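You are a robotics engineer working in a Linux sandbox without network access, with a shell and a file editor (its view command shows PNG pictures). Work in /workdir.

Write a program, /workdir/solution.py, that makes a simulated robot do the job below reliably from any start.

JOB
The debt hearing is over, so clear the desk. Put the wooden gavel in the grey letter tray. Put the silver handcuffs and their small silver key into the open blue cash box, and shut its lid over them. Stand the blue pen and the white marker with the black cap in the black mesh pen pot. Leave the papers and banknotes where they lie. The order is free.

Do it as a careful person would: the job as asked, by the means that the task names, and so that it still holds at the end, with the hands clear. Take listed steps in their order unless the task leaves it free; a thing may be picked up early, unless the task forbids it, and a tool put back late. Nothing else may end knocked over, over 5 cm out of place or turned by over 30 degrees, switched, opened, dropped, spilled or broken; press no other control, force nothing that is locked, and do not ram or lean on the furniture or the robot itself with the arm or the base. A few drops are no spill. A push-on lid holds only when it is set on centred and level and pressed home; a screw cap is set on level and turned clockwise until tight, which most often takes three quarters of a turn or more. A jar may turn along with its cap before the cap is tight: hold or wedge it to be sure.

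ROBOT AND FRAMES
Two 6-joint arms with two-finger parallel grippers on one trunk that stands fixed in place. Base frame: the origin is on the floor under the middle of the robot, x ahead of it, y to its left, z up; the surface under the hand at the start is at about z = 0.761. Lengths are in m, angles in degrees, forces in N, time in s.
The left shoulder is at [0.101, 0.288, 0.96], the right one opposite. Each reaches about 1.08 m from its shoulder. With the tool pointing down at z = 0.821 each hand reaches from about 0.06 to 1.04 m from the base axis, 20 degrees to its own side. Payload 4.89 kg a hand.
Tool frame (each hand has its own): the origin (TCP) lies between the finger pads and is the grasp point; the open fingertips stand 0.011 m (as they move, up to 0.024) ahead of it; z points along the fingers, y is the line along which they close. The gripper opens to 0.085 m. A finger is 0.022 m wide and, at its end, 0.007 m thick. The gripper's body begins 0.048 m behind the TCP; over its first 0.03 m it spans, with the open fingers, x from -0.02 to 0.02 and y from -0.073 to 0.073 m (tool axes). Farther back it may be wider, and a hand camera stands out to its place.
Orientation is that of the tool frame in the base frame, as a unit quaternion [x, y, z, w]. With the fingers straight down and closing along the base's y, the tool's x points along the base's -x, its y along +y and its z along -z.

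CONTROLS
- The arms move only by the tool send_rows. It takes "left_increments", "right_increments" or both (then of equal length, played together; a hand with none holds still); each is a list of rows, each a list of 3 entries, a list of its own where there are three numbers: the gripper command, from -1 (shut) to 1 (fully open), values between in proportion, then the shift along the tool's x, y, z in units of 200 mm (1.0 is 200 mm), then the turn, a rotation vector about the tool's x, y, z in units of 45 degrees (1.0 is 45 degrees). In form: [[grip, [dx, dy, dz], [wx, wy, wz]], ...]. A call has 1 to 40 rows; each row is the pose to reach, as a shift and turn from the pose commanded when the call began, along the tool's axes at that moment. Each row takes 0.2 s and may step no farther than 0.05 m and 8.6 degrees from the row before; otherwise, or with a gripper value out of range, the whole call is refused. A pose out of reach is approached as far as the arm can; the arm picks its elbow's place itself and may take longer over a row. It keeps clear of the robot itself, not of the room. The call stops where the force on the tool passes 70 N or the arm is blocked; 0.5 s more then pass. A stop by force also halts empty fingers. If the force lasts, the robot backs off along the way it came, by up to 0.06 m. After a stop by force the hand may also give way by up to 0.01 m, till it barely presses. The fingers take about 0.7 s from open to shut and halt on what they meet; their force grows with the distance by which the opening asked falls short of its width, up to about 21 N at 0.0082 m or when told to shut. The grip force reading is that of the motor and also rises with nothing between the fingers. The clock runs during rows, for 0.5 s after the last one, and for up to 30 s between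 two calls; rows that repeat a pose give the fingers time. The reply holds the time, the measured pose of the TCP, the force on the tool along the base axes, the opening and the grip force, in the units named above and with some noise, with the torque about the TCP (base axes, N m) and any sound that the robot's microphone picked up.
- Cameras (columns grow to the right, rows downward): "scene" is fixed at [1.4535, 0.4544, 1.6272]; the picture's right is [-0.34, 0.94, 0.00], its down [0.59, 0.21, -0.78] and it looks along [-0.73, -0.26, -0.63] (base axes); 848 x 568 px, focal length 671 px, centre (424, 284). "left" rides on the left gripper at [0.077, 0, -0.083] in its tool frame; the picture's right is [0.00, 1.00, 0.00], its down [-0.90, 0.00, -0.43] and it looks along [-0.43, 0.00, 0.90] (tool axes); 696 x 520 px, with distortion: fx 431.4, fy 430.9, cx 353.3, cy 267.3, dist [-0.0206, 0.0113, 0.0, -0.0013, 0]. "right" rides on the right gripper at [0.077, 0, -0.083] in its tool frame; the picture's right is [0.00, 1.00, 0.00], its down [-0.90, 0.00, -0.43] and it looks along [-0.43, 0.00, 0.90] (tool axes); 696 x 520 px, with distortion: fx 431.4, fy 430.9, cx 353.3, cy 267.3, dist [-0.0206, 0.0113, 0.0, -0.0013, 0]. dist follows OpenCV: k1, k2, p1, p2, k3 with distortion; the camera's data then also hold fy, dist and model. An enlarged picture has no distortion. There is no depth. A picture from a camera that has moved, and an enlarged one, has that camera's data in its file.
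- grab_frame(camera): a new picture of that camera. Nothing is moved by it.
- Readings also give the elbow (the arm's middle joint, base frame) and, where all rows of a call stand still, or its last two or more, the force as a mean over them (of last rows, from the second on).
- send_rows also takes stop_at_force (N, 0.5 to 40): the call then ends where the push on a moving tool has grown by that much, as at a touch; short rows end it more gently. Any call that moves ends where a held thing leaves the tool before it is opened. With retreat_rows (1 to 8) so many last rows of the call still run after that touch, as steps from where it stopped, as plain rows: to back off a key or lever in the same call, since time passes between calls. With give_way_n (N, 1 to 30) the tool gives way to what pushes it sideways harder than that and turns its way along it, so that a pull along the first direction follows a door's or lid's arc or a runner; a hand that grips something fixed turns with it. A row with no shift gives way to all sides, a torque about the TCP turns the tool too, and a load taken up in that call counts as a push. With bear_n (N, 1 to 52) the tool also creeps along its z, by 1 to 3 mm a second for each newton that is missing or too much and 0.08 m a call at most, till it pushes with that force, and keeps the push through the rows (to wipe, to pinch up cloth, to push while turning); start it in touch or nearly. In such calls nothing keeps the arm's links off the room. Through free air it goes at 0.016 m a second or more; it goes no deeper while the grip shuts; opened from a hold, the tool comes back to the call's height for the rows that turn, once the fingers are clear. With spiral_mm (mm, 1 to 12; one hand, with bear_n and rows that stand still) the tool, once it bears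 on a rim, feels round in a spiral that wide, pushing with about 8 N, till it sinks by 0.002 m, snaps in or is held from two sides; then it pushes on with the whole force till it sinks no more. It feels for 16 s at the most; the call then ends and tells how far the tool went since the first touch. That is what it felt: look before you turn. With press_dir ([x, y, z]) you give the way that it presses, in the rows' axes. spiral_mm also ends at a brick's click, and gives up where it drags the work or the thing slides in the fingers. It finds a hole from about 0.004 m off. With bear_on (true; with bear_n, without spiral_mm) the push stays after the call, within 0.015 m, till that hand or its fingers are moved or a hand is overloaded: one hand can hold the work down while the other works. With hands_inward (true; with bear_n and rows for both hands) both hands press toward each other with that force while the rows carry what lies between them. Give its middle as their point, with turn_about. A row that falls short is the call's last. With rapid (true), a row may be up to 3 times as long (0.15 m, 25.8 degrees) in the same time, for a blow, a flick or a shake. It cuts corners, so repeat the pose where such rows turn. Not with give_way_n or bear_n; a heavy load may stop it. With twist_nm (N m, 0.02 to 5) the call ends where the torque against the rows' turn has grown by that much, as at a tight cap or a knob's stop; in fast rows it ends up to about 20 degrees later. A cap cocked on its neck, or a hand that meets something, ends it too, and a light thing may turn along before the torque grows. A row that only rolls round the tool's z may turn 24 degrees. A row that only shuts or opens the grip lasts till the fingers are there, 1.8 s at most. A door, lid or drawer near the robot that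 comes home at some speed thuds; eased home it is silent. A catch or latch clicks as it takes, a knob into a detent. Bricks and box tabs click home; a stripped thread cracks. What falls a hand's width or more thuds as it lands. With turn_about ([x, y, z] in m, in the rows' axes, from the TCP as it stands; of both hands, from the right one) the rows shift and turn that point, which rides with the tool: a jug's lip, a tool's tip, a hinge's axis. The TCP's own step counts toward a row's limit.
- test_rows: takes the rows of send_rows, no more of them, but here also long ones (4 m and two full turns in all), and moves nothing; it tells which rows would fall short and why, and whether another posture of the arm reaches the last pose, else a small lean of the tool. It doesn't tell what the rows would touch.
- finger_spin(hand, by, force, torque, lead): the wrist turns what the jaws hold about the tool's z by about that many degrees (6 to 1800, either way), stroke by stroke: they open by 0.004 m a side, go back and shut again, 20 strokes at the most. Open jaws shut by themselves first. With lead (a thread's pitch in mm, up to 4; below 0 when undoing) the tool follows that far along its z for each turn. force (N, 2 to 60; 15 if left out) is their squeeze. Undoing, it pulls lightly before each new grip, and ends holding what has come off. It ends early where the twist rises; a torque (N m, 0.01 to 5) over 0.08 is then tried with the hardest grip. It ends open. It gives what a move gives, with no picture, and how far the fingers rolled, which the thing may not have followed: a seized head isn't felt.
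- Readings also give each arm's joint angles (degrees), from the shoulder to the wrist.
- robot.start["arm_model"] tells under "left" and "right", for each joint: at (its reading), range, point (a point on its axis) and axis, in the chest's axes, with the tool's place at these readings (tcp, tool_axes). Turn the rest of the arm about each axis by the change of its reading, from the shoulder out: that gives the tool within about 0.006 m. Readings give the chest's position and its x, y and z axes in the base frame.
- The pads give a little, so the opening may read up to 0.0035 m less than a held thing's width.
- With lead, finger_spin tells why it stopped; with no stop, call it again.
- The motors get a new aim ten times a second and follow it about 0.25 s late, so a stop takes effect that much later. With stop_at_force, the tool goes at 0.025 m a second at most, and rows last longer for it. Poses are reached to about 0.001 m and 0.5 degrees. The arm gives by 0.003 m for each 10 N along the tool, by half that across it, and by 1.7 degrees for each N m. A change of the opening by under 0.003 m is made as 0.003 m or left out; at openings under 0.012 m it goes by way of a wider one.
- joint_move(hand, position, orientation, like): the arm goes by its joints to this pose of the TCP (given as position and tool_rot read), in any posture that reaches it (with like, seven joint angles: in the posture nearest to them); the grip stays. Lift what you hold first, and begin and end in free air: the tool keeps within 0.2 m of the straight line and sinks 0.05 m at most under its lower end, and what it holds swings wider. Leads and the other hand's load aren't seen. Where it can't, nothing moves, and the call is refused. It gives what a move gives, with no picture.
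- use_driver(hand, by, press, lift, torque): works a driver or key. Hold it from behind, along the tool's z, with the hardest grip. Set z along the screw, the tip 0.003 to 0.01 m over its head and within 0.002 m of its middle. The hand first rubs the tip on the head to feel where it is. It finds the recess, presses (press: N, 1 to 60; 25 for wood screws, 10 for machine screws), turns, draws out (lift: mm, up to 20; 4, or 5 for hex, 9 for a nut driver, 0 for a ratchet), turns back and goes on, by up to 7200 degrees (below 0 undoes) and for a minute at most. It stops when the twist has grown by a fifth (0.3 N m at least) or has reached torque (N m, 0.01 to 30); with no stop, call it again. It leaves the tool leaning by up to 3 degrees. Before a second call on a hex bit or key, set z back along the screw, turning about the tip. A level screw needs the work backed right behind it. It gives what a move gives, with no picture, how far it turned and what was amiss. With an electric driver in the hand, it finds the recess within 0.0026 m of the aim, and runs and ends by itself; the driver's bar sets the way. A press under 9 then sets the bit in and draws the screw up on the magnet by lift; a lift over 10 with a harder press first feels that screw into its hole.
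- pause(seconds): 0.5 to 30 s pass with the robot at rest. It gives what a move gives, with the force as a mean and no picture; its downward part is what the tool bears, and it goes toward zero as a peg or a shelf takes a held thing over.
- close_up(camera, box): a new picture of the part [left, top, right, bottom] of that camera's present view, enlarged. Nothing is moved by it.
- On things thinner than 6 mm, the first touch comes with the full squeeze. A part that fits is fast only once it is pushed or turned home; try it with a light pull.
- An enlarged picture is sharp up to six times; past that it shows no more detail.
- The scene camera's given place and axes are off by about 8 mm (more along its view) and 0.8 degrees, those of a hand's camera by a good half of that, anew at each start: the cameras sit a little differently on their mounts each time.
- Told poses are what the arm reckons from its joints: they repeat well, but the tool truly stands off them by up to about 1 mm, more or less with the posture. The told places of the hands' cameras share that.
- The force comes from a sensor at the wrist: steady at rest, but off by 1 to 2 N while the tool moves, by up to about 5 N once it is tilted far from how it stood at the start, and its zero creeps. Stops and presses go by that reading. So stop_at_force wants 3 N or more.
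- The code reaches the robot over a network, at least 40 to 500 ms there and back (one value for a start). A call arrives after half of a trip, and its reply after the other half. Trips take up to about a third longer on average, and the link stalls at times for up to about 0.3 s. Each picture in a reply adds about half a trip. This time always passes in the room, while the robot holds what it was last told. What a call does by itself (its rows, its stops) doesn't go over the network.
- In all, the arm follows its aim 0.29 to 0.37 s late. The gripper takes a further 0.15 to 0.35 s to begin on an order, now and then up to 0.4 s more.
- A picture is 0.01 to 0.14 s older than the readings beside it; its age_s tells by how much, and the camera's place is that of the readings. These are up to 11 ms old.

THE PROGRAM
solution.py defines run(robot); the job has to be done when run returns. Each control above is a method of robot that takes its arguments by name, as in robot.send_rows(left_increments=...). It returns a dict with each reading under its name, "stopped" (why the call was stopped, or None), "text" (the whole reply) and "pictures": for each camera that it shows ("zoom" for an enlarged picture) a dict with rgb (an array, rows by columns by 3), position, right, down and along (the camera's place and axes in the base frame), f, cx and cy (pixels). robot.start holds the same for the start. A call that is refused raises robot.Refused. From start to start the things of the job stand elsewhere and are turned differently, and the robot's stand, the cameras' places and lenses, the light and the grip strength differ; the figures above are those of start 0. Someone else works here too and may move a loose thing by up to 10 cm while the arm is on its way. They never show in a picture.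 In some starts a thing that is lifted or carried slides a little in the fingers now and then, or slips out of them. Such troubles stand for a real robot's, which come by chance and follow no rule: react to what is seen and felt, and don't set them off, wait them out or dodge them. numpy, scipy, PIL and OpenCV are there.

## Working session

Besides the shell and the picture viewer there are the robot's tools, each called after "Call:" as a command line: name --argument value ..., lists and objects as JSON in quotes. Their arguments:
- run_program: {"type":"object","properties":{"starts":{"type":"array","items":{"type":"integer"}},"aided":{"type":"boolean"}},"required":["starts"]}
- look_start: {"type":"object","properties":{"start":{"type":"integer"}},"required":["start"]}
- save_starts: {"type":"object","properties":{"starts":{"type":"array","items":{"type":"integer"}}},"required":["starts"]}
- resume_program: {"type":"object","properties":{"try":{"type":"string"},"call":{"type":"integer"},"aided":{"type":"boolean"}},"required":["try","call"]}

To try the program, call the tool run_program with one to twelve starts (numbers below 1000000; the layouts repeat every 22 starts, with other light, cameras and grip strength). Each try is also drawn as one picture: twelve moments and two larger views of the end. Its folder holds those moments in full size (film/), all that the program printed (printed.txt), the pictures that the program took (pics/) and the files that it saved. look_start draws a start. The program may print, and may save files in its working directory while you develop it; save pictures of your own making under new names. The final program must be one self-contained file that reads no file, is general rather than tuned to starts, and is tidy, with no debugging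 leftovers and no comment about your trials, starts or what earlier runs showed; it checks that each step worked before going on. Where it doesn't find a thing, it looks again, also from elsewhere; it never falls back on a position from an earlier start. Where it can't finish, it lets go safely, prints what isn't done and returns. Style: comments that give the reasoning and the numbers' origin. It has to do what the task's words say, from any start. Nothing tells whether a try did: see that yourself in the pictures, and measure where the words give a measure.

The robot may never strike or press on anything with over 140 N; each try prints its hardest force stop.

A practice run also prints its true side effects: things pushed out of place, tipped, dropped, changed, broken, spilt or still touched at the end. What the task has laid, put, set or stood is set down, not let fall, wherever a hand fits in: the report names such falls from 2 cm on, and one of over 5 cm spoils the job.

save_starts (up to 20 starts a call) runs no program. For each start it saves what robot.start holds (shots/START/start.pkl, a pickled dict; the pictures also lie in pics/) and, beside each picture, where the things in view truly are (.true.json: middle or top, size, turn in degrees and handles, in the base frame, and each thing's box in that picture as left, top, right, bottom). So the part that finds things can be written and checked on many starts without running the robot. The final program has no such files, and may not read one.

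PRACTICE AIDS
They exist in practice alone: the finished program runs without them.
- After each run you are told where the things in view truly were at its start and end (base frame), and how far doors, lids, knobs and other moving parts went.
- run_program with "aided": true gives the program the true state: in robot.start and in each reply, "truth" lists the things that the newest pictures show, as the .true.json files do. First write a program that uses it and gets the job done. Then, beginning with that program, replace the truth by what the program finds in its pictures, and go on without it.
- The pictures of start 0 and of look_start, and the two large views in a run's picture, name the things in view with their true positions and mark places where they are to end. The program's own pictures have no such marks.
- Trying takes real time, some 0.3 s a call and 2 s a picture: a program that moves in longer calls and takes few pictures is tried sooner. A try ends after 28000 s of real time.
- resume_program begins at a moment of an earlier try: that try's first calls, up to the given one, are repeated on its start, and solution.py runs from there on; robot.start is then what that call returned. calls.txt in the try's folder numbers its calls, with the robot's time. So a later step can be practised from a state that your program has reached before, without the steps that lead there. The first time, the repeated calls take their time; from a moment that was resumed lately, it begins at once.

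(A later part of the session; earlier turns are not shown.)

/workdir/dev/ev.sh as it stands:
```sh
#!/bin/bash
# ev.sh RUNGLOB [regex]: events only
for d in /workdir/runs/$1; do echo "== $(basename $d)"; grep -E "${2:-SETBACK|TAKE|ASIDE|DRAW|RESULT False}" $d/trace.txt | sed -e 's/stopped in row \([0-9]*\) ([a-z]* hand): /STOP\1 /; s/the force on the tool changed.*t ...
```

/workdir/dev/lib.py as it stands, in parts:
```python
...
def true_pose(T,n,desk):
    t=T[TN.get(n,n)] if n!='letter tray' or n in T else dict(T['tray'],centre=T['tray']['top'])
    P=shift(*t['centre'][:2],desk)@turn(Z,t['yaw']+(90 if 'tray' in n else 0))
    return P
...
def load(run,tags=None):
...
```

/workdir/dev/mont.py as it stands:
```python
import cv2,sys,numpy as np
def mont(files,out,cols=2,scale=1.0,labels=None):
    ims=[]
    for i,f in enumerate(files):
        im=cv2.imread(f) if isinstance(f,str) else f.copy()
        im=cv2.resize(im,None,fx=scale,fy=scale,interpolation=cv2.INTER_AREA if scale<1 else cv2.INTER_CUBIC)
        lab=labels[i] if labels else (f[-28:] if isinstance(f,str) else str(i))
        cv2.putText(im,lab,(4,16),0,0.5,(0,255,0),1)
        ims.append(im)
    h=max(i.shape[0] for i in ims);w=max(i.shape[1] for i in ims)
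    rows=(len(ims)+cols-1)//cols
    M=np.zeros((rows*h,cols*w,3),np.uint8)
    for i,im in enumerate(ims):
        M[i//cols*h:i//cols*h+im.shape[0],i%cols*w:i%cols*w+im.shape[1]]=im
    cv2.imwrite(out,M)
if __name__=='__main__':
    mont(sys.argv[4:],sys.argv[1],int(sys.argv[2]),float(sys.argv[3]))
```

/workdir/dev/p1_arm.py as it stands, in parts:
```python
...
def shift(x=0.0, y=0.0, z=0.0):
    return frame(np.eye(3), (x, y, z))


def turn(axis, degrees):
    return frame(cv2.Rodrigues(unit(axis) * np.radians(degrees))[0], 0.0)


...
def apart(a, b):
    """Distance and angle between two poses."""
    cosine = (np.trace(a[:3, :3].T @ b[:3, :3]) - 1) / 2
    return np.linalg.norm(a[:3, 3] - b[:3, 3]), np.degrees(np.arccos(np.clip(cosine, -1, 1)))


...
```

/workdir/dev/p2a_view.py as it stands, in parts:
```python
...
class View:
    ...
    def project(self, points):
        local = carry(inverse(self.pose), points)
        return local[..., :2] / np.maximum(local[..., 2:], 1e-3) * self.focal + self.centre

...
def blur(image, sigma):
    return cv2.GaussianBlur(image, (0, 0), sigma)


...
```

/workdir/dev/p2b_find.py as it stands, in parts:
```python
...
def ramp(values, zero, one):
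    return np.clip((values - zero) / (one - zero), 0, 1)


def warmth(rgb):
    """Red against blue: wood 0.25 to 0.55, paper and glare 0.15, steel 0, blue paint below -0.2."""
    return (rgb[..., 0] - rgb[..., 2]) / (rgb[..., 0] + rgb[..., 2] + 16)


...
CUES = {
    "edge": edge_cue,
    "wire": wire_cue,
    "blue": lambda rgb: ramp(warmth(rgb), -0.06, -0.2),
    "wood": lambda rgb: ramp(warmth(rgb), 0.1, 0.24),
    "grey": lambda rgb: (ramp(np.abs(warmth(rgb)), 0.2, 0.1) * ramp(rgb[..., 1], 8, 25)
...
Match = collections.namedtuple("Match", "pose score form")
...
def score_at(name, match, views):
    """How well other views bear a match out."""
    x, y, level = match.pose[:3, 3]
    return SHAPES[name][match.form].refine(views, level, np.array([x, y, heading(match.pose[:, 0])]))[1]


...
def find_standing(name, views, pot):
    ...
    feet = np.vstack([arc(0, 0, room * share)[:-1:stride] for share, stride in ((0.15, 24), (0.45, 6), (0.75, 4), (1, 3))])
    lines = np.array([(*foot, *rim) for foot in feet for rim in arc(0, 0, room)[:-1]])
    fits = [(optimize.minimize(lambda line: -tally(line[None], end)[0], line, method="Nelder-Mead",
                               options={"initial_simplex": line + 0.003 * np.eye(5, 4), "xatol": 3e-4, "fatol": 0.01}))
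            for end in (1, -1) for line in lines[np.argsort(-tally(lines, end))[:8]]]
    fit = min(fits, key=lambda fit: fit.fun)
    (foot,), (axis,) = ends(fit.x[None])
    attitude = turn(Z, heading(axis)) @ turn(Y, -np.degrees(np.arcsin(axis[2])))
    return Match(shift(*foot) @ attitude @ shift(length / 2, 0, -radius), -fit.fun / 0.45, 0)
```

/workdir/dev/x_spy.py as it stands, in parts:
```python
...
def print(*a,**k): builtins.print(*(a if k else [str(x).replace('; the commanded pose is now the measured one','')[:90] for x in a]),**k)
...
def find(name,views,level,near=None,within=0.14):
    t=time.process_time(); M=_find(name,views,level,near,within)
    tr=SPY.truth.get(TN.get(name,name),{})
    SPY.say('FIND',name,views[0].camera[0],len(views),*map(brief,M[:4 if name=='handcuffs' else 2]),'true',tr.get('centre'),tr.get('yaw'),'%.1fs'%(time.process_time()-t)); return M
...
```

Call:
run_program --starts '[45,47,51,52,53,55,56,57,59,60]' --aided true

```text
start 45: the program ran to its end; ended at 609 s after 301 calls; force stops 0; side effects: none; picture: runs/017_start45/film.png
truly, at the start (base frame, m): gavel middle [0.993, 0.017, 0.777], turned -111.0 degrees; tray top [0.523, -0.51, 0.757], turned -111.0 degrees; handcuffs middle [0.879, 0.094, 0.757], turned -88.0 degrees; cash box middle [0.508, 0.51, 0.779], turned -86.0 degrees; handcuff key middle [0.575, 0.015, 0.754], turned -61.0 degrees; cash box lid middle [0.637, 0.52, 0.887], turned to 105.0 degrees (shut 0.0, open 105.0); pen middle [0.776, -0.243, 0.758], turned -69.0 degrees; pen pot middle [0.512, -0.09, 0.802], turned 104.0 degrees; marker pen middle [0.909, -0.201, 0.762], turned 0.0 degrees
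truly, at the end (base frame, m): gavel middle [0.524, -0.507, 0.781], turned -48.0 degrees; tray top [0.523, -0.51, 0.757], turned -111.0 degrees; cash box middle [0.508, 0.51, 0.779], turned -86.0 degrees; cash box lid middle [0.505, 0.51, 0.829], turned to -0.0 degrees (shut 0.0, open 105.0); pen middle [0.52, -0.081, 0.817], turned 116.0 degrees; pen pot middle [0.512, -0.09, 0.802], turned 104.0 degrees; marker pen middle [0.506, -0.101, 0.821], turned 73.0 degrees
truly, parts that move: cash box lid turns from 0 (shut) to 105 (open) degrees: 105 at the start, -0 to 105 on the way, -0 at the end; chain swivel turns from 0 (shut) to 180 (open) degrees: -5.5 at the start, -109.5 to -5.5 on the way, -109.5 at the end; chain link turns from 0 (shut) to 100 (open) degrees: 2.7 at the start, 2.7 to 2.7 on the way, 2.7 at the end; chain link turns from 0 (shut) to 100 (open) degrees: -2 at the start, -2 to -2 on the way, -2 at the end; left cuff bow turns from 0 (shut) to 110 (open) degrees: 0 at the start, 0 to 0 on the way, -0 at the end; left release lever slides from 0 (shut) to 3 (open) mm: -0 at the start, -0 to -0 on the way, -0 at the end; chain link turns from 0 (shut) to 100 (open) degrees: 1.8 at the start, 1.8 to 1.8 on the way, 1.8 at the end; right cuff turns from 0 (shut) to 180 (open) degrees: -1 at the start, -1 to 110 on the way, 16.4 at the end
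undone [] t 608.8 calls 301

start 47: the program ran to its end; ended at 1358 s after 894 calls; force stops 0; side effects: none; picture: runs/017_start47/film.png
truly, at the start (base frame, m): gavel middle [0.973, -0.026, 0.794], turned -107.0 degrees; tray top [0.517, -0.478, 0.774], turned -173.0 degrees; handcuffs middle [0.854, 0.042, 0.775], turned -84.0 degrees; cash box middle [0.429, 0.237, 0.796], turned -48.0 degrees; handcuff key middle [0.341, -0.079, 0.772], turned 83.0 degrees; cash box lid middle [0.525, 0.325, 0.904], turned to 105.0 degrees (shut 0.0, open 105.0); pen middle [0.847, -0.357, 0.775], turned -145.0 degrees; pen pot middle [0.343, -0.179, 0.819], turned 119.0 degrees; marker pen middle [0.808, -0.282, 0.779], turned -172.0 degrees
truly, at the end (base frame, m): gavel middle [0.518, -0.473, 0.798], turned 68.0 degrees; tray top [0.517, -0.478, 0.774], turned -173.0 degrees; cash box middle [0.429, 0.237, 0.796], turned -48.0 degrees; handcuff key middle [0.341, -0.079, 0.772], turned 83.0 degrees; cash box lid middle [0.525, 0.325, 0.904], turned to 105.0 degrees (shut 0.0, open 105.0); pen middle [0.336, -0.181, 0.842], turned -162.0 degrees; pen pot middle [0.34, -0.18, 0.819], turned 120.0 degrees; marker pen middle [0.323, -0.187, 0.84], turned -147.0 degrees
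truly, parts that move: cash box lid turns from 0 (shut) to 105 (open) degrees: 105 at the start, 105 to 105 on the way, 105 at the end; left cuff bow turns from 0 (shut) to 110 (open) degrees: 0 at the start, 0 to 0 on the way, 0 at the end; left release lever slides from 0 (shut) to 3 (open) mm: -0 at the start, -0 to -0 on the way, -0 at the end; chain link turns from 0 (shut) to 100 (open) degrees: 1.8 at the start, 1.8 to 1.9 on the way, 1.9 at the end; chain link turns from 0 (shut) to 100 (open) degrees: -2 at the start, -2 to -2 on the way, -2 at the end; chain link turns from 0 (shut) to 100 (open) degrees: 2.7 at the start, 2.7 to 2.7 on the way, 2.7 at the end; right cuff turns from 0 (shut) to 180 (open) degrees: -1 at the start, -1 to 52.4 on the way, 52.4 at the end; right cuff bow turns from 0 (shut) to 110 (open) degrees: 0 at the start, 0 to 0 on the way, -0 at the end
key: no sign of the key on the desk
key: no sign of the key on the desk
key: no sign of the key on the desk
key: no sign of the key on the desk
key: no sign of the key on the desk
key: no sign of the key on the desk
key: no sign of the key on the desk
key: no sign of the key on the desk
key: no sign of the key on the desk
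key: no sign of the key on the desk
undone ['the key could not be seen in the cash box', 'the cash box is not shut'] t 1357.7 calls 894

start 51: the program ran to its end; ended at 699 s after 318 calls; force stops 0; side effects: none; picture: runs/017_start51/film.png
truly, at the start (base frame, m): gavel middle [0.98, -0.083, 0.779], turned -118.0 degrees; tray top [0.547, -0.488, 0.759], turned 172.0 degrees; handcuffs middle [0.876, 0.006, 0.76], turned -95.0 degrees; cash box middle [0.555, 0.35, 0.782], turned 85.0 degrees; handcuff key middle [0.305, 0.045, 0.757], turned -108.0 degrees; cash box lid middle [0.426, 0.361, 0.889], turned to 105.0 degrees (shut 0.0, open 105.0); pen middle [0.766, -0.389, 0.76], turned -33.0 degrees; pen pot middle [0.478, -0.012, 0.804], turned 160.0 degrees; marker pen middle [0.778, -0.289, 0.764], turned 154.0 degrees
truly, at the end (base frame, m): gavel middle [0.55, -0.485, 0.783], turned 55.0 degrees; tray top [0.547, -0.488, 0.759], turned 172.0 degrees; cash box middle [0.555, 0.35, 0.782], turned 85.0 degrees; cash box lid middle [0.558, 0.35, 0.832], turned to -0.0 degrees (shut 0.0, open 105.0); pen middle [0.494, -0.021, 0.823], turned -10.0 degrees; pen pot middle [0.48, -0.011, 0.804], turned 159.0 degrees; marker pen middle [0.495, -0.002, 0.824], turned 170.0 degrees
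truly, parts that move: cash box lid turns from 0 (shut) to 105 (open) degrees: 105 at the start, -0 to 105 on the way, -0 at the end; left release lever slides from 0 (shut) to 3 (open) mm: -0 at the start, -0 to -0 on the way, -0 at the end; chain link turns from 0 (shut) to 100 (open) degrees: 1.8 at the start, 1.8 to 1.8 on the way, 1.8 at the end; chain swivel turns from 0 (shut) to 100 (open) degrees: 2.2 at the start, 2.2 to 23.4 on the way, 14.5 at the end; chain link turns from 0 (shut) to 100 (open) degrees: 2.7 at the start, 2.7 to 2.7 on the way, 2.7 at the end; right cuff turns from 0 (shut) to 180 (open) degrees: -1 at the start, -1 to 158.6 on the way, 158.3 at the end; right cuff bow turns from 0 (shut) to 110 (open) degrees: 0 at the start, 0 to 0 on the way, 0 at the end; chain link turns from 0 (shut) to 100 (open) degrees: -2 at the start, -2 to -2 on the way, -2 at the end
undone [] t 699.1 calls 318

start 52: the program ran to its end; ended at 747 s after 402 calls; force stops 0; side effects: none; picture: runs/017_start52/film.png
truly, at the start (base frame, m): gavel middle [0.989, -0.19, 0.784], turned -117.0 degrees; tray top [0.435, -0.401, 0.764], turned 30.0 degrees; handcuffs middle [0.885, -0.101, 0.765], turned -95.0 degrees; cash box middle [0.639, 0.16, 0.787], turned 75.0 degrees; handcuff key middle [0.667, -0.129, 0.762], turned 137.0 degrees; cash box lid middle [0.513, 0.194, 0.894], turned to 105.0 degrees (shut 0.0, open 105.0); pen middle [0.84, -0.523, 0.765], turned -3.0 degrees; pen pot middle [0.434, -0.08, 0.809], turned 36.0 degrees; marker pen middle [0.755, -0.434, 0.769], turned 5.0 degrees; letter tray middle [0.435, -0.401, 0.793], turned 30.0 degrees
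truly, at the end (base frame, m): gavel middle [0.435, -0.397, 0.788], turned 91.0 degrees; tray top [0.435, -0.401, 0.764], turned 30.0 degrees; cash box middle [0.639, 0.16, 0.787], turned 75.0 degrees; cash box lid middle [0.641, 0.16, 0.837], turned to -0.0 degrees (shut 0.0, open 105.0); pen middle [0.436, -0.089, 0.823], turned 55.0 degrees; pen pot middle [0.434, -0.08, 0.809], turned 36.0 degrees; marker pen middle [0.419, -0.093, 0.832], turned 26.0 degrees
truly, parts that move: cash box lid turns from 0 (shut) to 105 (open) degrees: 105 at the start, -0 to 105 on the way, -0 at the end; chain link turns from 0 (shut) to 100 (open) degrees: 2.7 at the start, 2.7 to 2.7 on the way, 2.7 at the end; chain swivel turns from 0 (shut) to 180 (open) degrees: -5.5 at the start, -5.5 to -5.5 on the way, -5.5 at the end; chain link turns from 0 (shut) to 100 (open) degrees: -2 at the start, -2 to -2 on the way, -2 at the end; chain link turns from 0 (shut) to 100 (open) degrees: 1.8 at the start, 1.8 to 1.9 on the way, 1.9 at the end; right release lever slides from 0 (shut) to 3 (open) mm: -0 at the start, -0 to -0 on the way, -0 at the end; chain swivel turns from 0 (shut) to 100 (open) degrees: 2.2 at the start, 2.2 to 2.2 on the way, 2.2 at the end; left cuff bow turns from 0 (shut) to 110 (open) degrees: 0 at the start, 0 to 0 on the way, 0 at the end
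marker: stopped in row 16 (right hand): the held thing left the tool
undone [] t 746.5 calls 402

start 53: the program ran to its end; ended at 512 s after 256 calls; force stops 0; side effects: none; picture: runs/017_start53/film.png
truly, at the start (base frame, m): gavel middle [0.945, -0.164, 0.779], turned -116.0 degrees; tray top [0.373, -0.51, 0.759], turned 9.0 degrees; handcuffs middle [0.84, -0.077, 0.76], turned -94.0 degrees; cash box middle [0.478, 0.042, 0.782], turned -128.0 degrees; cash box lid middle [0.581, -0.037, 0.889], turned to 105.0 degrees (shut 0.0, open 105.0); pen middle [0.737, -0.474, 0.76], turned -32.0 degrees; pen pot middle [0.487, -0.221, 0.804], turned 7.0 degrees; marker pen middle [0.716, -0.412, 0.764], turned 6.0 degrees; letter tray middle [0.373, -0.51, 0.788], turned 9.0 degrees
truly, at the end (base frame, m): gavel middle [0.377, -0.511, 0.783], turned 72.0 degrees; tray top [0.373, -0.51, 0.759], turned 9.0 degrees; cash box middle [0.478, 0.042, 0.782], turned -128.0 degrees; cash box lid middle [0.476, 0.044, 0.832], turned to -0.0 degrees (shut 0.0, open 105.0); pen middle [0.479, -0.224, 0.819], turned 68.0 degrees; pen pot middle [0.487, -0.223, 0.804], turned 7.0 degrees; marker pen middle [0.489, -0.236, 0.824], turned -91.0 degrees
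truly, parts that move: cash box lid turns from 0 (shut) to 105 (open) degrees: 105 at the start, -0 to 105 on the way, -0 at the end; chain link turns from 0 (shut) to 100 (open) degrees: 2.7 at the start, 2.7 to 2.7 on the way, 2.7 at the end; chain swivel turns from 0 (shut) to 180 (open) degrees: -5.5 at the start, -5.5 to -5.5 on the way, -5.5 at the end; chain link turns from 0 (shut) to 100 (open) degrees: -2 at the start, -2 to -2 on the way, -2 at the end; chain link turns from 0 (shut) to 100 (open) degrees: 1.8 at the start, 1.8 to 1.8 on the way, 1.8 at the end; right release lever slides from 0 (shut) to 3 (open) mm: -0 at the start, -0 to -0 on the way, -0 at the end; chain swivel turns from 0 (shut) to 100 (open) degrees: 2.2 at the start, 2.2 to 2.2 on the way, 2.2 at the end; right cuff turns from 0 (shut) to 180 (open) degrees: -1 at the start, -1 to 155.4 on the way, 154.6 at the end
undone [] t 511.4 calls 256

start 55: the program ran to its end; ended at 586 s after 248 calls; force stops 0; side effects: none; picture: runs/017_start55/film.png
truly, at the start (base frame, m): gavel middle [0.943, 0.001, 0.785], turned -113.0 degrees; tray top [0.359, -0.492, 0.765], turned 89.0 degrees; handcuffs middle [0.833, 0.082, 0.766], turned -90.0 degrees; cash box middle [0.544, 0.274, 0.788], turned 51.0 degrees; handcuff key middle [0.612, 0.074, 0.763], turned 146.0 degrees; cash box lid middle [0.443, 0.356, 0.895], turned to 105.0 degrees (shut 0.0, open 105.0); pen middle [0.773, -0.275, 0.766], turned -180.0 degrees; pen pot middle [0.462, -0.176, 0.81], turned -87.0 degrees; marker pen middle [0.776, -0.225, 0.77], turned -179.0 degrees
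truly, at the end (base frame, m): gavel middle [0.36, -0.495, 0.789], turned -29.0 degrees; tray top [0.359, -0.492, 0.765], turned 89.0 degrees; cash box middle [0.544, 0.274, 0.788], turned 51.0 degrees; cash box lid middle [0.546, 0.272, 0.838], turned to -0.0 degrees (shut 0.0, open 105.0); pen middle [0.451, -0.179, 0.825], turned -142.0 degrees; pen pot middle [0.46, -0.181, 0.81], turned -88.0 degrees; marker pen middle [0.452, -0.195, 0.831], turned -123.0 degrees
truly, parts that move: cash box lid turns from 0 (shut) to 105 (open) degrees: 105 at the start, -0 to 105 on the way, -0 at the end; chain swivel turns from 0 (shut) to 180 (open) degrees: -5.5 at the start, -104.7 to -5.5 on the way, -104.7 at the end; left cuff bow turns from 0 (shut) to 110 (open) degrees: 0 at the start, 0 to 0 on the way, -0 at the end; chain link turns from 0 (shut) to 100 (open) degrees: 2.7 at the start, -92.9 to 2.7 on the way, -92.9 at the end; left release lever slides from 0 (shut) to 3 (open) mm: -0 at the start, -0 to -0 on the way, -0 at the end; right cuff bow turns from 0 (shut) to 110 (open) degrees: 0 at the start, 0 to 0 on the way, 0 at the end; right cuff turns from 0 (shut) to 180 (open) degrees: -1 at the start, -1 to 174.4 on the way, 174.4 at the end; chain swivel turns from 0 (shut) to 100 (open) degrees: 2.2 at the start, -5.1 to 9 on the way, -5 at the end
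undone [] t 585.5 calls 248

start 56: the program ran to its end; ended at 499 s after 245 calls; force stops 0; side effects: none; picture: runs/017_start56/film.png
truly, at the start (base frame, m): gavel middle [0.996, -0.125, 0.784], turned -114.0 degrees; tray top [0.483, -0.586, 0.764], turned 144.0 degrees; handcuffs middle [0.886, -0.043, 0.765], turned -91.0 degrees; cash box middle [0.566, 0.367, 0.787], turned -105.0 degrees; handcuff key middle [0.524, 0.102, 0.762], turned -28.0 degrees; cash box lid middle [0.691, 0.333, 0.894], turned to 105.0 degrees (shut 0.0, open 105.0); pen middle [0.793, -0.459, 0.765], turned -18.0 degrees; pen pot middle [0.575, -0.164, 0.809], turned -89.0 degrees; marker pen middle [0.87, -0.325, 0.769], turned 3.0 degrees
truly, at the end (base frame, m): gavel middle [0.489, -0.583, 0.788], turned 26.0 degrees; tray top [0.483, -0.586, 0.764], turned 144.0 degrees; handcuffs middle [0.558, 0.404, 0.772], turned 81.0 degrees; cash box middle [0.566, 0.367, 0.787], turned -105.0 degrees; handcuff key middle [0.526, 0.302, 0.766], turned -101.0 degrees; cash box lid middle [0.564, 0.368, 0.837], turned to -0.0 degrees (shut 0.0, open 105.0); pen middle [0.567, -0.167, 0.823], turned 76.0 degrees; pen pot middle [0.575, -0.164, 0.809], turned -89.0 degrees; marker pen middle [0.578, -0.183, 0.831], turned 78.0 degrees
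truly, parts that move: cash box lid turns from 0 (shut) to 105 (open) degrees: 105 at the start, -0 to 105 on the way, -0 at the end; chain link turns from 0 (shut) to 100 (open) degrees: -2 at the start, -2 to -2 on the way, -2 at the end; chain link turns from 0 (shut) to 100 (open) degrees: 1.8 at the start, 1.8 to 1.8 on the way, 1.8 at the end; chain link turns from 0 (shut) to 100 (open) degrees: 2.7 at the start, 2.7 to 2.7 on the way, 2.7 at the end; chain swivel turns from 0 (shut) to 100 (open) degrees: 2.2 at the start, 2.2 to 16.8 on the way, 16.8 at the end; right cuff turns from 0 (shut) to 180 (open) degrees: -1 at the start, -1 to 167 on the way, 132.3 at the end; right cuff bow turns from 0 (shut) to 110 (open) degrees: 0 at the start, 0 to 0 on the way, -0 at the end; left release lever slides from 0 (shut) to 3 (open) mm: -0 at the start, -0 to -0 on the way, -0 at the end
undone [] t 499.2 calls 245

start 57: the program ran to its end; ended at 559 s after 255 calls; force stops 0; side effects: none; picture: runs/017_start57/film.png
truly, at the start (base frame, m): gavel middle [1.036, 0.076, 0.778], turned -111.0 degrees; tray top [0.589, -0.4, 0.758], turned 173.0 degrees; handcuffs middle [0.923, 0.153, 0.759], turned -89.0 degrees; cash box middle [0.509, 0.575, 0.781], turned 45.0 degrees; handcuff key middle [0.509, 0.034, 0.756], turned 57.0 degrees; cash box lid middle [0.416, 0.667, 0.888], turned to 105.0 degrees (shut 0.0, open 105.0); pen middle [0.856, -0.251, 0.759], turned -27.0 degrees; pen pot middle [0.625, 0.254, 0.803], turned 22.0 degrees; marker pen middle [0.813, -0.168, 0.763], turned -15.0 degrees
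truly, at the end (base frame, m): gavel middle [0.585, -0.402, 0.782], turned -123.0 degrees; tray top [0.589, -0.4, 0.758], turned 173.0 degrees; cash box middle [0.509, 0.575, 0.781], turned 45.0 degrees; cash box lid middle [0.51, 0.574, 0.831], turned to -0.0 degrees (shut 0.0, open 105.0); pen middle [0.62, 0.249, 0.826], turned 59.0 degrees; pen pot middle [0.623, 0.251, 0.803], turned 22.0 degrees; marker pen middle [0.612, 0.237, 0.825], turned 58.0 degrees
truly, parts that move: cash box lid turns from 0 (shut) to 105 (open) degrees: 105 at the start, -0 to 105 on the way, -0 at the end; chain link turns from 0 (shut) to 100 (open) degrees: 2.7 at the start, 2.7 to 2.8 on the way, 2.8 at the end; chain link turns from 0 (shut) to 100 (open) degrees: -2 at the start, -2 to -2 on the way, -2 at the end; chain swivel turns from 0 (shut) to 180 (open) degrees: -5.5 at the start, -5.5 to -5.5 on the way, -5.5 at the end; chain link turns from 0 (shut) to 100 (open) degrees: 1.8 at the start, 1.8 to 1.9 on the way, 1.9 at the end; chain swivel turns from 0 (shut) to 100 (open) degrees: 2.2 at the start, 2.2 to 2.2 on the way, 2.2 at the end; right cuff turns from 0 (shut) to 180 (open) degrees: -1 at the start, -1 to 130.8 on the way, 130.8 at the end; chain swivel turns from 0 (shut) to 100 (open) degrees: 2.2 at the start, 2.2 to 8.2 on the way, 8.1 at the end
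undone [] t 558.8 calls 255

start 59: the program ran to its end; ended at 526 s after 244 calls; force stops 0; side effects: none; picture: runs/017_start59/film.png
truly, at the start (base frame, m): gavel middle [0.97, -0.215, 0.789], turned -119.0 degrees; tray top [0.312, -0.591, 0.769], turned -10.0 degrees; handcuffs middle [0.868, -0.124, 0.77], turned -96.0 degrees; cash box middle [0.461, 0.074, 0.792], turned 156.0 degrees; handcuff key middle [0.631, -0.221, 0.767], turned 54.0 degrees; cash box lid middle [0.407, -0.045, 0.899], turned to 105.0 degrees (shut 0.0, open 105.0); pen middle [0.647, -0.72, 0.77], turned -95.0 degrees; pen pot middle [0.467, -0.287, 0.814], turned 168.0 degrees; marker pen middle [0.698, -0.506, 0.774], turned 156.0 degrees
truly, at the end (base frame, m): gavel middle [0.316, -0.587, 0.793], turned 52.0 degrees; tray top [0.312, -0.591, 0.769], turned -10.0 degrees; cash box middle [0.461, 0.074, 0.792], turned 156.0 degrees; cash box lid middle [0.462, 0.076, 0.842], turned to -0.0 degrees (shut 0.0, open 105.0); pen middle [0.457, -0.306, 0.828], turned 28.0 degrees; pen pot middle [0.456, -0.294, 0.814], turned 167.0 degrees; marker pen middle [0.444, -0.294, 0.833], turned -152.0 degrees
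truly, parts that move: cash box lid turns from 0 (shut) to 105 (open) degrees: 105 at the start, -0 to 105 on the way, -0 at the end; chain swivel turns from 0 (shut) to 180 (open) degrees: -5.5 at the start, -5.5 to -5.5 on the way, -5.5 at the end; chain link turns from 0 (shut) to 100 (open) degrees: 2.7 at the start, 2.7 to 2.8 on the way, 2.8 at the end; chain link turns from 0 (shut) to 100 (open) degrees: -2 at the start, -2 to -2 on the way, -2 at the end; chain link turns from 0 (shut) to 100 (open) degrees: 1.8 at the start, 1.8 to 1.8 on the way, 1.8 at the end; left cuff bow turns from 0 (shut) to 110 (open) degrees: 0 at the start, 0 to 0 on the way, 0 at the end; right release lever slides from 0 (shut) to 3 (open) mm: -0 at the start, -0 to -0 on the way, -0 at the end; chain swivel turns from 0 (shut) to 100 (open) degrees: 2.2 at the start, 2.2 to 2.2 on the way, 2.2 at the end
undone [] t 526.1 calls 244

start 60: the program ran to its end; ended at 510 s after 247 calls; force stops 0; side effects: none; picture: runs/017_start60/film.png
truly, at the start (base frame, m): gavel middle [0.931, -0.205, 0.791], turned -117.0 degrees; tray top [0.453, -0.654, 0.771], turned 150.0 degrees; handcuffs middle [0.826, -0.117, 0.772], turned -94.0 degrees; cash box middle [0.403, 0.317, 0.793], turned 16.0 degrees; handcuff key middle [0.415, -0.044, 0.769], turned 174.0 degrees; cash box lid middle [0.368, 0.442, 0.901], turned to 105.0 degrees (shut 0.0, open 105.0); pen middle [0.73, -0.506, 0.772], turned 34.0 degrees; pen pot middle [0.314, -0.134, 0.816], turned 151.0 degrees; marker pen middle [0.764, -0.415, 0.776], turned -17.0 degrees; highlighter middle [0.777, 0.135, 0.776], turned -19.0 degrees
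truly, at the end (base frame, m): gavel middle [0.45, -0.652, 0.795], turned -147.0 degrees; tray top [0.453, -0.654, 0.771], turned 150.0 degrees; cash box middle [0.403, 0.317, 0.793], turned 15.0 degrees; cash box lid middle [0.403, 0.314, 0.843], turned to -0.0 degrees (shut 0.0, open 105.0); pen middle [0.309, -0.141, 0.839], turned -129.0 degrees; pen pot middle [0.311, -0.137, 0.816], turned 150.0 degrees; marker pen middle [0.301, -0.151, 0.837], turned 72.0 degrees
truly, parts that move: cash box lid turns from 0 (shut) to 105 (open) degrees: 105 at the start, -0 to 105 on the way, -0 at the end; left release lever slides from 0 (shut) to 3 (open) mm: -0 at the start, -0 to -0 on the way, -0 at the end; chain swivel turns from 0 (shut) to 180 (open) degrees: -5.5 at the start, -166.7 to -5.5 on the way, -166.7 at the end; chain link turns from 0 (shut) to 100 (open) degrees: 2.7 at the start, 2.7 to 2.7 on the way, 2.7 at the end; left cuff bow turns from 0 (shut) to 110 (open) degrees: 0 at the start, 0 to 0 on the way, -0 at the end; chain link turns from 0 (shut) to 100 (open) degrees: -2 at the start, -2 to -2 on the way, -2 at the end; chain link turns from 0 (shut) to 100 (open) degrees: 1.8 at the start, 1.8 to 1.8 on the way, 1.8 at the end; right release lever slides from 0 (shut) to 3 (open) mm: -0 at the start, -0 to -0 on the way, -0 at the end
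undone [] t 510.4 calls 247
```

```bash
cd /workdir/dev; ./ev.sh '017_*' 'INBOX|ASIDE|SETBACK [^n]' 150 | sed "s/'//g"; grep "FIND key" ../runs/017_start47/trace.txt | head -14 | cut -c1-100; for d in ../runs/017_*; do grep -E "STANDING" $d/trace.txt | awk '{printf "%s%s ", substr($4,1,1), $8}'; grep -c " SET " $d/trace.txt; done
```

```text
== 017_start45
54 gavel ASIDE
203 lid INBOX (handcuffs [-0.052 -0.017 0.006]) (right cuf [0.031 0.011 0.007]) (handcuff  [0.071 -0.021 0.004])
== 017_start47
== 017_start51
222 lid INBOX (handcuffs [0.053 0.007 0.009]) (right cuf [-0.021 -0.039 0.012]) (handcuff  [-0.0 -0.027 0.007])
== 017_start52
182 lid INBOX (handcuffs [0.032 0.002 0.011]) (right cuf [-0.028 -0.012 0.009]) (handcuff  [-0.069 -0.029 0.005])
226 marker SETBACK STOP16 the held thing left the tool clear_away/put/go/move
== 017_start53
162 lid INBOX (handcuffs [0.049 -0.015 0.008]) (right cuf [-0.029 0.007 0.008]) (handcuff  [-0.0 -0.03 0.006])
== 017_start55
152 lid INBOX (handcuffs [-0.056 -0.019 0.01]) (right cuf [0.007 -0.023 0.011]) (handcuff  [-0.005 -0.029 0.005])
== 017_start56
149 lid INBOX (handcuffs [-0.033 -0.017 0.012]) (right cuf [0.024 0.011 0.008]) (handcuff  [0.074 -0.022 0.006])
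== 017_start57
151 lid INBOX (handcuffs [-0.05 0.007 0.009]) (right cuf [0.018 0.001 0.008]) (handcuff  [-0.067 -0.031 0.005])
== 017_start59
144 lid INBOX (handcuffs [-0.024 0.001 0.008]) (right cuf [0.05 -0.006 0.012]) (handcuff  [0.001 -0.028 0.005])
== 017_start60
150 lid INBOX (handcuffs [-0.074 -0.019 0.007]) (right cuf [0.011 0.04 0.007]) (handcuff  [0.004 -0.032 0.005])
36 survey FIND key l 12 (0.685 -0.700 y-76 s0.90 f0) (0.681 -0.691 y-96 s0.80 f0) true [0.341, -0.07
172 key FIND key r 2 (0.712 -0.595 y93 s0.32 f0) (0.826 -0.784 y-71 s0.27 f0) true [0.341, -0.079, 0
175 key FIND key r 3 (0.826 -0.784 y-71 s0.27 f0) (0.820 -0.772 y117 s0.25 f0) true [0.341, -0.079, 
178 key FIND key r 4 (0.620 -0.610 y168 s0.66 f0) (0.607 -0.614 y-0 s0.60 f0) true [0.341, -0.079, 0
184 key FIND key r 2 (0.643 -0.562 y78 s0.88 f0) (0.641 -0.573 y-95 s0.81 f0) true [0.341, -0.079, 0
191 key FIND key r 2 (0.546 -0.661 y172 s0.61 f0) (0.528 -0.663 y173 s0.60 f0) true [0.341, -0.079, 
194 key FIND key r 3 (0.534 -0.427 y-115 s0.65 f0) (0.639 -0.498 y111 s0.49 f0) true [0.341, -0.079,
197 key FIND key r 4 (0.534 -0.427 y-115 s0.64 f0) (0.643 -0.524 y109 s0.51 f0) true [0.341, -0.079,
231 key FIND key l 10 (1.049 -0.328 y-71 s0.62 f0) (0.674 -0.644 y82 s0.59 f0) true [0.341, -0.079, 
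237 key FIND key r 2 (0.638 -0.574 y-83 s0.29 f0) (0.620 -0.624 y23 s0.29 f0) true [0.341, -0.079, 0
240 key FIND key r 3 (0.638 -0.572 y-83 s0.38 f0) (0.633 -0.560 y109 s0.28 f0) true [0.341, -0.079, 
243 key FIND key r 4 (0.634 -0.560 y109 s0.25 f0) (0.627 -0.570 y77 s0.23 f0) true [0.341, -0.079, 0
249 key FIND key r 2 (0.485 -0.656 y175 s0.59 f0) (0.467 -0.579 y-116 s0.58 f0) true [0.341, -0.079,
283 key FIND key l 10 (0.901 0.324 y137 s0.66 f0) (0.692 -0.701 y79 s0.61 f0) true [0.341, -0.079, 0
ms0.39 ms1.95 ps0.61 ps2.81 6
ms0.11 ms1.78 ps0.37 ps1.82 4
ms0.28 ms2.67 ps1.10 ps2.08 5
ms0.52 ms0.17 ms2.87 ps0.15 ps4.01 5
ms0.02 ms2.16 ps0.32 ps3.97 5
ms0.20 ms3.30 ps0.50 ps3.34 5
ms0.45 ms2.58 ps0.34 ps3.52 5
ms0.72 ms2.02 ps0.17 ps3.61 5
ms0.18 ms2.58 ps0.39 ps3.83 5
ms0.19 ms3.64 ps0.50 ps2.46 5
```

```bash
cd /workdir/dev && sed -i 's|-fit.fun / 0.45, 0)|-fit.fun / 0.62, 0)|' p2b_find.py && python - <<'EOF'
from lib import *
L,z=load('017_start47',['start','survey']); L=[l for l in L if 'view' in l]
P=shift(.341,-.079,z)@turn(Z,83); ims=[];lab=[]
for i,l in enumerate(L):
    v=l['view']; c=v.project(P[:3,3])
    if 0<c[0]<696 and 0<c[1]<520:
        ims.append(cv2.resize(cv2.getRectSubPix(v.rgb[...,::-1].copy(),(140,140),tuple(map(float,c))),None,fx=2,fy=2,interpolation=cv2.INTER_CUBIC)); lab.append('%d %s %.2f'%(i,l['hand'],score_at('key',Match(P,1,0),[v])))
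print(score_at('key',Match(P,1,0),[l['view'] for l in L]))
mont(ims,'m1.png',4,1,lab)
EOF
grep -h "survey FIND key" ../runs/01[57]_*/trace.txt | cut -c24-120
```

```text
0.4253222735682888
 (0.383 0.259 y111 s1.14 f0) (1.151 -0.438 y80 s0.69 f0) true [0.383, 0.26, 0.763] 111.0 3.5s
 (0.353 0.238 y92 s1.16 f0) (0.359 0.260 y-123 s0.72 f0) true [0.353, 0.239, 0.766] 92.0 3.6s
 (0.356 0.054 y100 s1.06 f0) (1.120 -0.510 y82 s0.72 f0) true [0.356, 0.054, 0.764] 100.0 3.4s
 (0.381 0.122 y89 s1.18 f0) (0.390 0.142 y-139 s0.71 f0) true [0.381, 0.123, 0.77] 89.0 3.7s
 (0.575 0.015 y-62 s1.29 f0) (0.591 0.010 y-150 s0.73 f0) true [0.575, 0.015, 0.754] -61.0 3.8s
 (0.685 -0.700 y-76 s0.90 f0) (0.681 -0.691 y-96 s0.80 f0) true [0.341, -0.079, 0.772] 83.0 3.9s
 (0.305 0.045 y-109 s0.96 f0) (0.293 0.025 y50 s0.59 f0) true [0.305, 0.045, 0.757] -108.0 3.9s
 (0.668 -0.130 y136 s1.13 f0) (1.167 -0.449 y-0 s0.68 f0) true [0.667, -0.129, 0.762] 137.0 3.9s
 (0.279 0.007 y-162 s1.37 f0) (0.256 0.002 y8 s0.82 f0) true [0.279, 0.007, 0.757] -162.0 3.9s
 (0.612 0.074 y147 s1.24 f0) (0.170 -0.461 y-75 s0.67 f0) true [0.612, 0.074, 0.763] 146.0 4.1s
 (0.525 0.102 y-27 s1.19 f0) (0.538 0.085 y103 s0.71 f0) true [0.524, 0.102, 0.762] -28.0 3.9s
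 (0.508 0.034 y57 s1.36 f0) (0.524 0.036 y140 s0.76 f0) true [0.509, 0.034, 0.756] 57.0 4.0s
 (0.631 -0.221 y54 s1.41 f0) (0.648 -0.217 y153 s0.82 f0) true [0.631, -0.221, 0.767] 54.0 4.1s
 (0.416 -0.044 y174 s0.89 f0) (0.274 -0.781 y139 s0.63 f0) true [0.415, -0.044, 0.769] 174.0 3.9s
```

View /workdir/dev/m1.png

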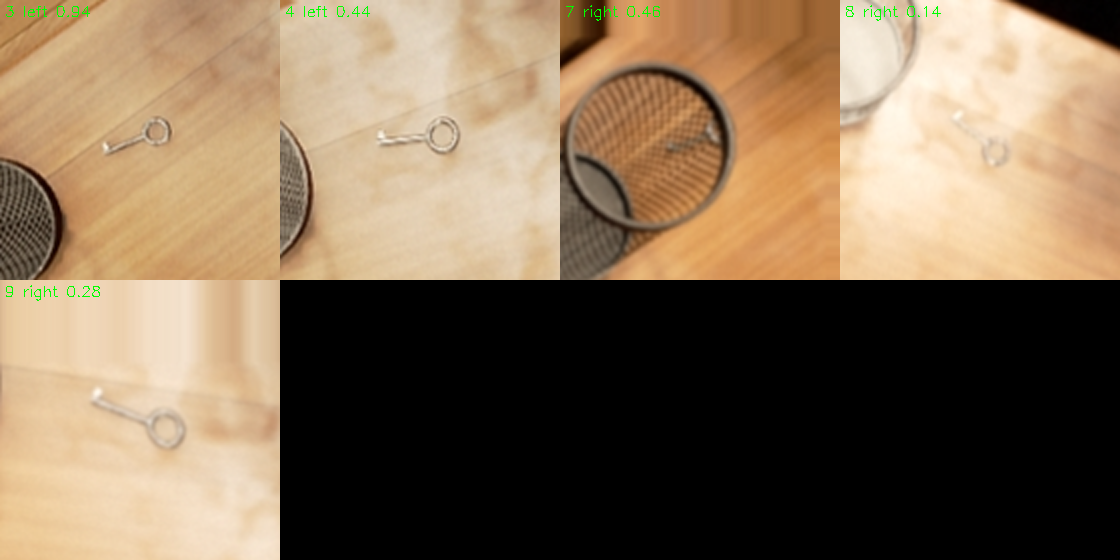

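```bash
cd /workdir/dev && cat > t_key.py <<'EOF'
from lib import *
import lib
def mk(lo,hi,t0,t1,base,mode):
    def cue(rgb):
        ground = cv2.medianBlur(rgb.astype(np.uint8), 17).astype(np.float32)
        tint = warmth(ground)
        paler = ramp((tint - warmth(blur(rgb, 0.6))) * tint / (tint ** 2 + 0.01), 0.05, 0.4)
        d=np.abs(np.log((rgb + 20) / (ground + 20)))
        d=blur(np.maximum(d[...,0],d[...,2]),.6)
        if mode=='n': unlike=ramp(d/(cv2.dilate(blur(d,1.),np.ones((13,13),np.uint8))+lo),.15,hi)
        else: unlike = ramp(d, lo, hi)
        return paler + (unlike - paler) * (base + (1-base) * ramp(np.abs(tint), t0, t1))
    return cue
VAR={'old':wire_cue,'a':mk(.03,.14,.3,.17,.2,''),'b':mk(.03,.65,.3,.17,.2,'n'),'c':mk(.03,.65,.3,.17,.5,'n'),'d':mk(.03,.65,.3,.17,1,'n')}
def one(run):
    L,z=load(run,['start','survey']); L=[l for l in L if 'view' in l][:12]; V=[l['view'] for l in L]; T=L[-1]['truth']
    if 'handcuff key' not in T: return None
    P=true_pose(T,'key',z); out={}
    for k in sys.argv[1:]:
        CUES['wire']=VAR[k]; M=find('key',V,z)
        out[k]=(score_at('key',Match(P,1,0),V),max(m.score for m in M if apart(m.pose,P)[0]>.05))
    return out
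if __name__=='__main__':
    from multiprocessing import Pool
    runs=[r for r in sorted(glob.glob('/workdir/runs/01[12579]_*')) if os.path.exists(r+'/cal.pkl')]
    R=[r for r in Pool(2).map(one,runs,1) if r]
    for k in sys.argv[1:]:
        a=np.array([r[k] for r in R]); print(k,len(a),'true',np.sort(a[:,0])[:6].round(2),'med %.2f'%np.median(a[:,0]),'false',np.sort(a[:,1])[-4:].round(2),'margin',np.sort(a[:,0]-a[:,1])[:6].round(2))
EOF
time python t_key.py old a b c d
```

```text
multiprocessing.pool.RemoteTraceback: 
"""
Traceback (most recent call last):
  File "/workdir/dev/t_key.py", line 21, in one
    out[k]=(score_at('key',Match(P,1,0),V),max(m.score for m in M if apart(m.pose,P)[0]>.05))
                                           ~~~^^^^^^^^^^^^^^^^^^^^^^^^^^^^^^^^^^^^^^^^^^^^^^
ValueError: max() iterable argument is empty
"""

The above exception was the direct cause of the following exception:

Traceback (most recent call last):
  File "/workdir/dev/t_key.py", line 26, in <module>
    R=[r for r in Pool(2).map(one,runs,1) if r]
                  ~~~~~~~~~~~^^^^^^^^^^^^
ValueError: max() iterable argument is empty

real	2m10.664s
user	4m12.278s
sys	0m6.239s
```

```bash
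cd /workdir/dev && ls && cat t_key.py && wc -l p*.py
```

```text
cuffs_ortho.png
dry0.txt
ed.py
ev.sh
explore1.py
lib.py
m1.png
m2.png
m3.png
mk.sh
mont.py
old
p1_arm.py
p2a_view.py
p2b_find.py
p3a_handling.py
p3b_job.py
show.py
showlog.py
t_cal.py
t_crop.py
t_dbg.py
t_dry.py
t_find.py
t_key.py
t_ortho.py
t_patch.py
t_plan.py
t_pot.py
t_stand.py
t_stand2.py
t_take.py
t_why.py
table.py
tr.sh
x2.py
x3.py
x4.py
x5.py
x6.py
x7.py
x8.py
x_aided.py
x_common.py
x_spy.py
from lib import *
import lib
def mk(lo,hi,t0,t1,base,mode):
    def cue(rgb):
        ground = cv2.medianBlur(rgb.astype(np.uint8), 17).astype(np.float32)
        tint = warmth(ground)
        paler = ramp((tint - warmth(blur(rgb, 0.6))) * tint / (tint ** 2 + 0.01), 0.05, 0.4)
        d=np.abs(np.log((rgb + 20) / (ground + 20)))
        d=blur(np.maximum(d[...,0],d[...,2]),.6)
        if mode=='n': unlike=ramp(d/(cv2.dilate(blur(d,1.),np.ones((13,13),np.uint8))+lo),.15,hi)
        else: unlike = ramp(d, lo, hi)
        return paler + (unlike - paler) * (base + (1-base) * ramp(np.abs(tint), t0, t1))
    return cue
VAR={'old':wire_cue,'a':mk(.03,.14,.3,.17,.2,''),'b':mk(.03,.65,.3,.17,.2,'n'),'c':mk(.03,.65,.3,.17,.5,'n'),'d':mk(.03,.65,.3,.17,1,'n')}
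def one(run):
    L,z=load(run,['start','survey']); L=[l for l in L if 'view' in l][:12]; V=[l['view'] for l in L]; T=L[-1]['truth']
    if 'handcuff key' not in T: return None
    P=true_pose(T,'key',z); out={}
    for k in sys.argv[1:]:
        CUES['wire']=VAR[k]; M=find('key',V,z)
        out[k]=(score_at('key',Match(P,1,0),V),max(m.score for m in M if apart(m.pose,P)[0]>.05))
    return out
if __name__=='__main__':
    from multiprocessing import Pool
    runs=[r for r in sorted(glob.glob('/workdir/runs/01[12579]_*')) if os.path.exists(r+'/cal.pkl')]
    R=[r for r in Pool(2).map(one,runs,1) if r]
    for k in sys.argv[1:]:
        a=np.array([r[k] for r in R]); print(k,len(a),'true',np.sort(a[:,0])[:6].round(2),'med %.2f'%np.median(a[:,0]),'false',np.sort(a[:,1])[-4:].round(2),'margin',np.sort(a[:,0]-a[:,1])[:6].round(2))
  378 p1_arm.py
  166 p2a_view.py
  360 p2b_find.py
  173 p3a_handling.py
  595 p3b_job.py
 1672 total
```

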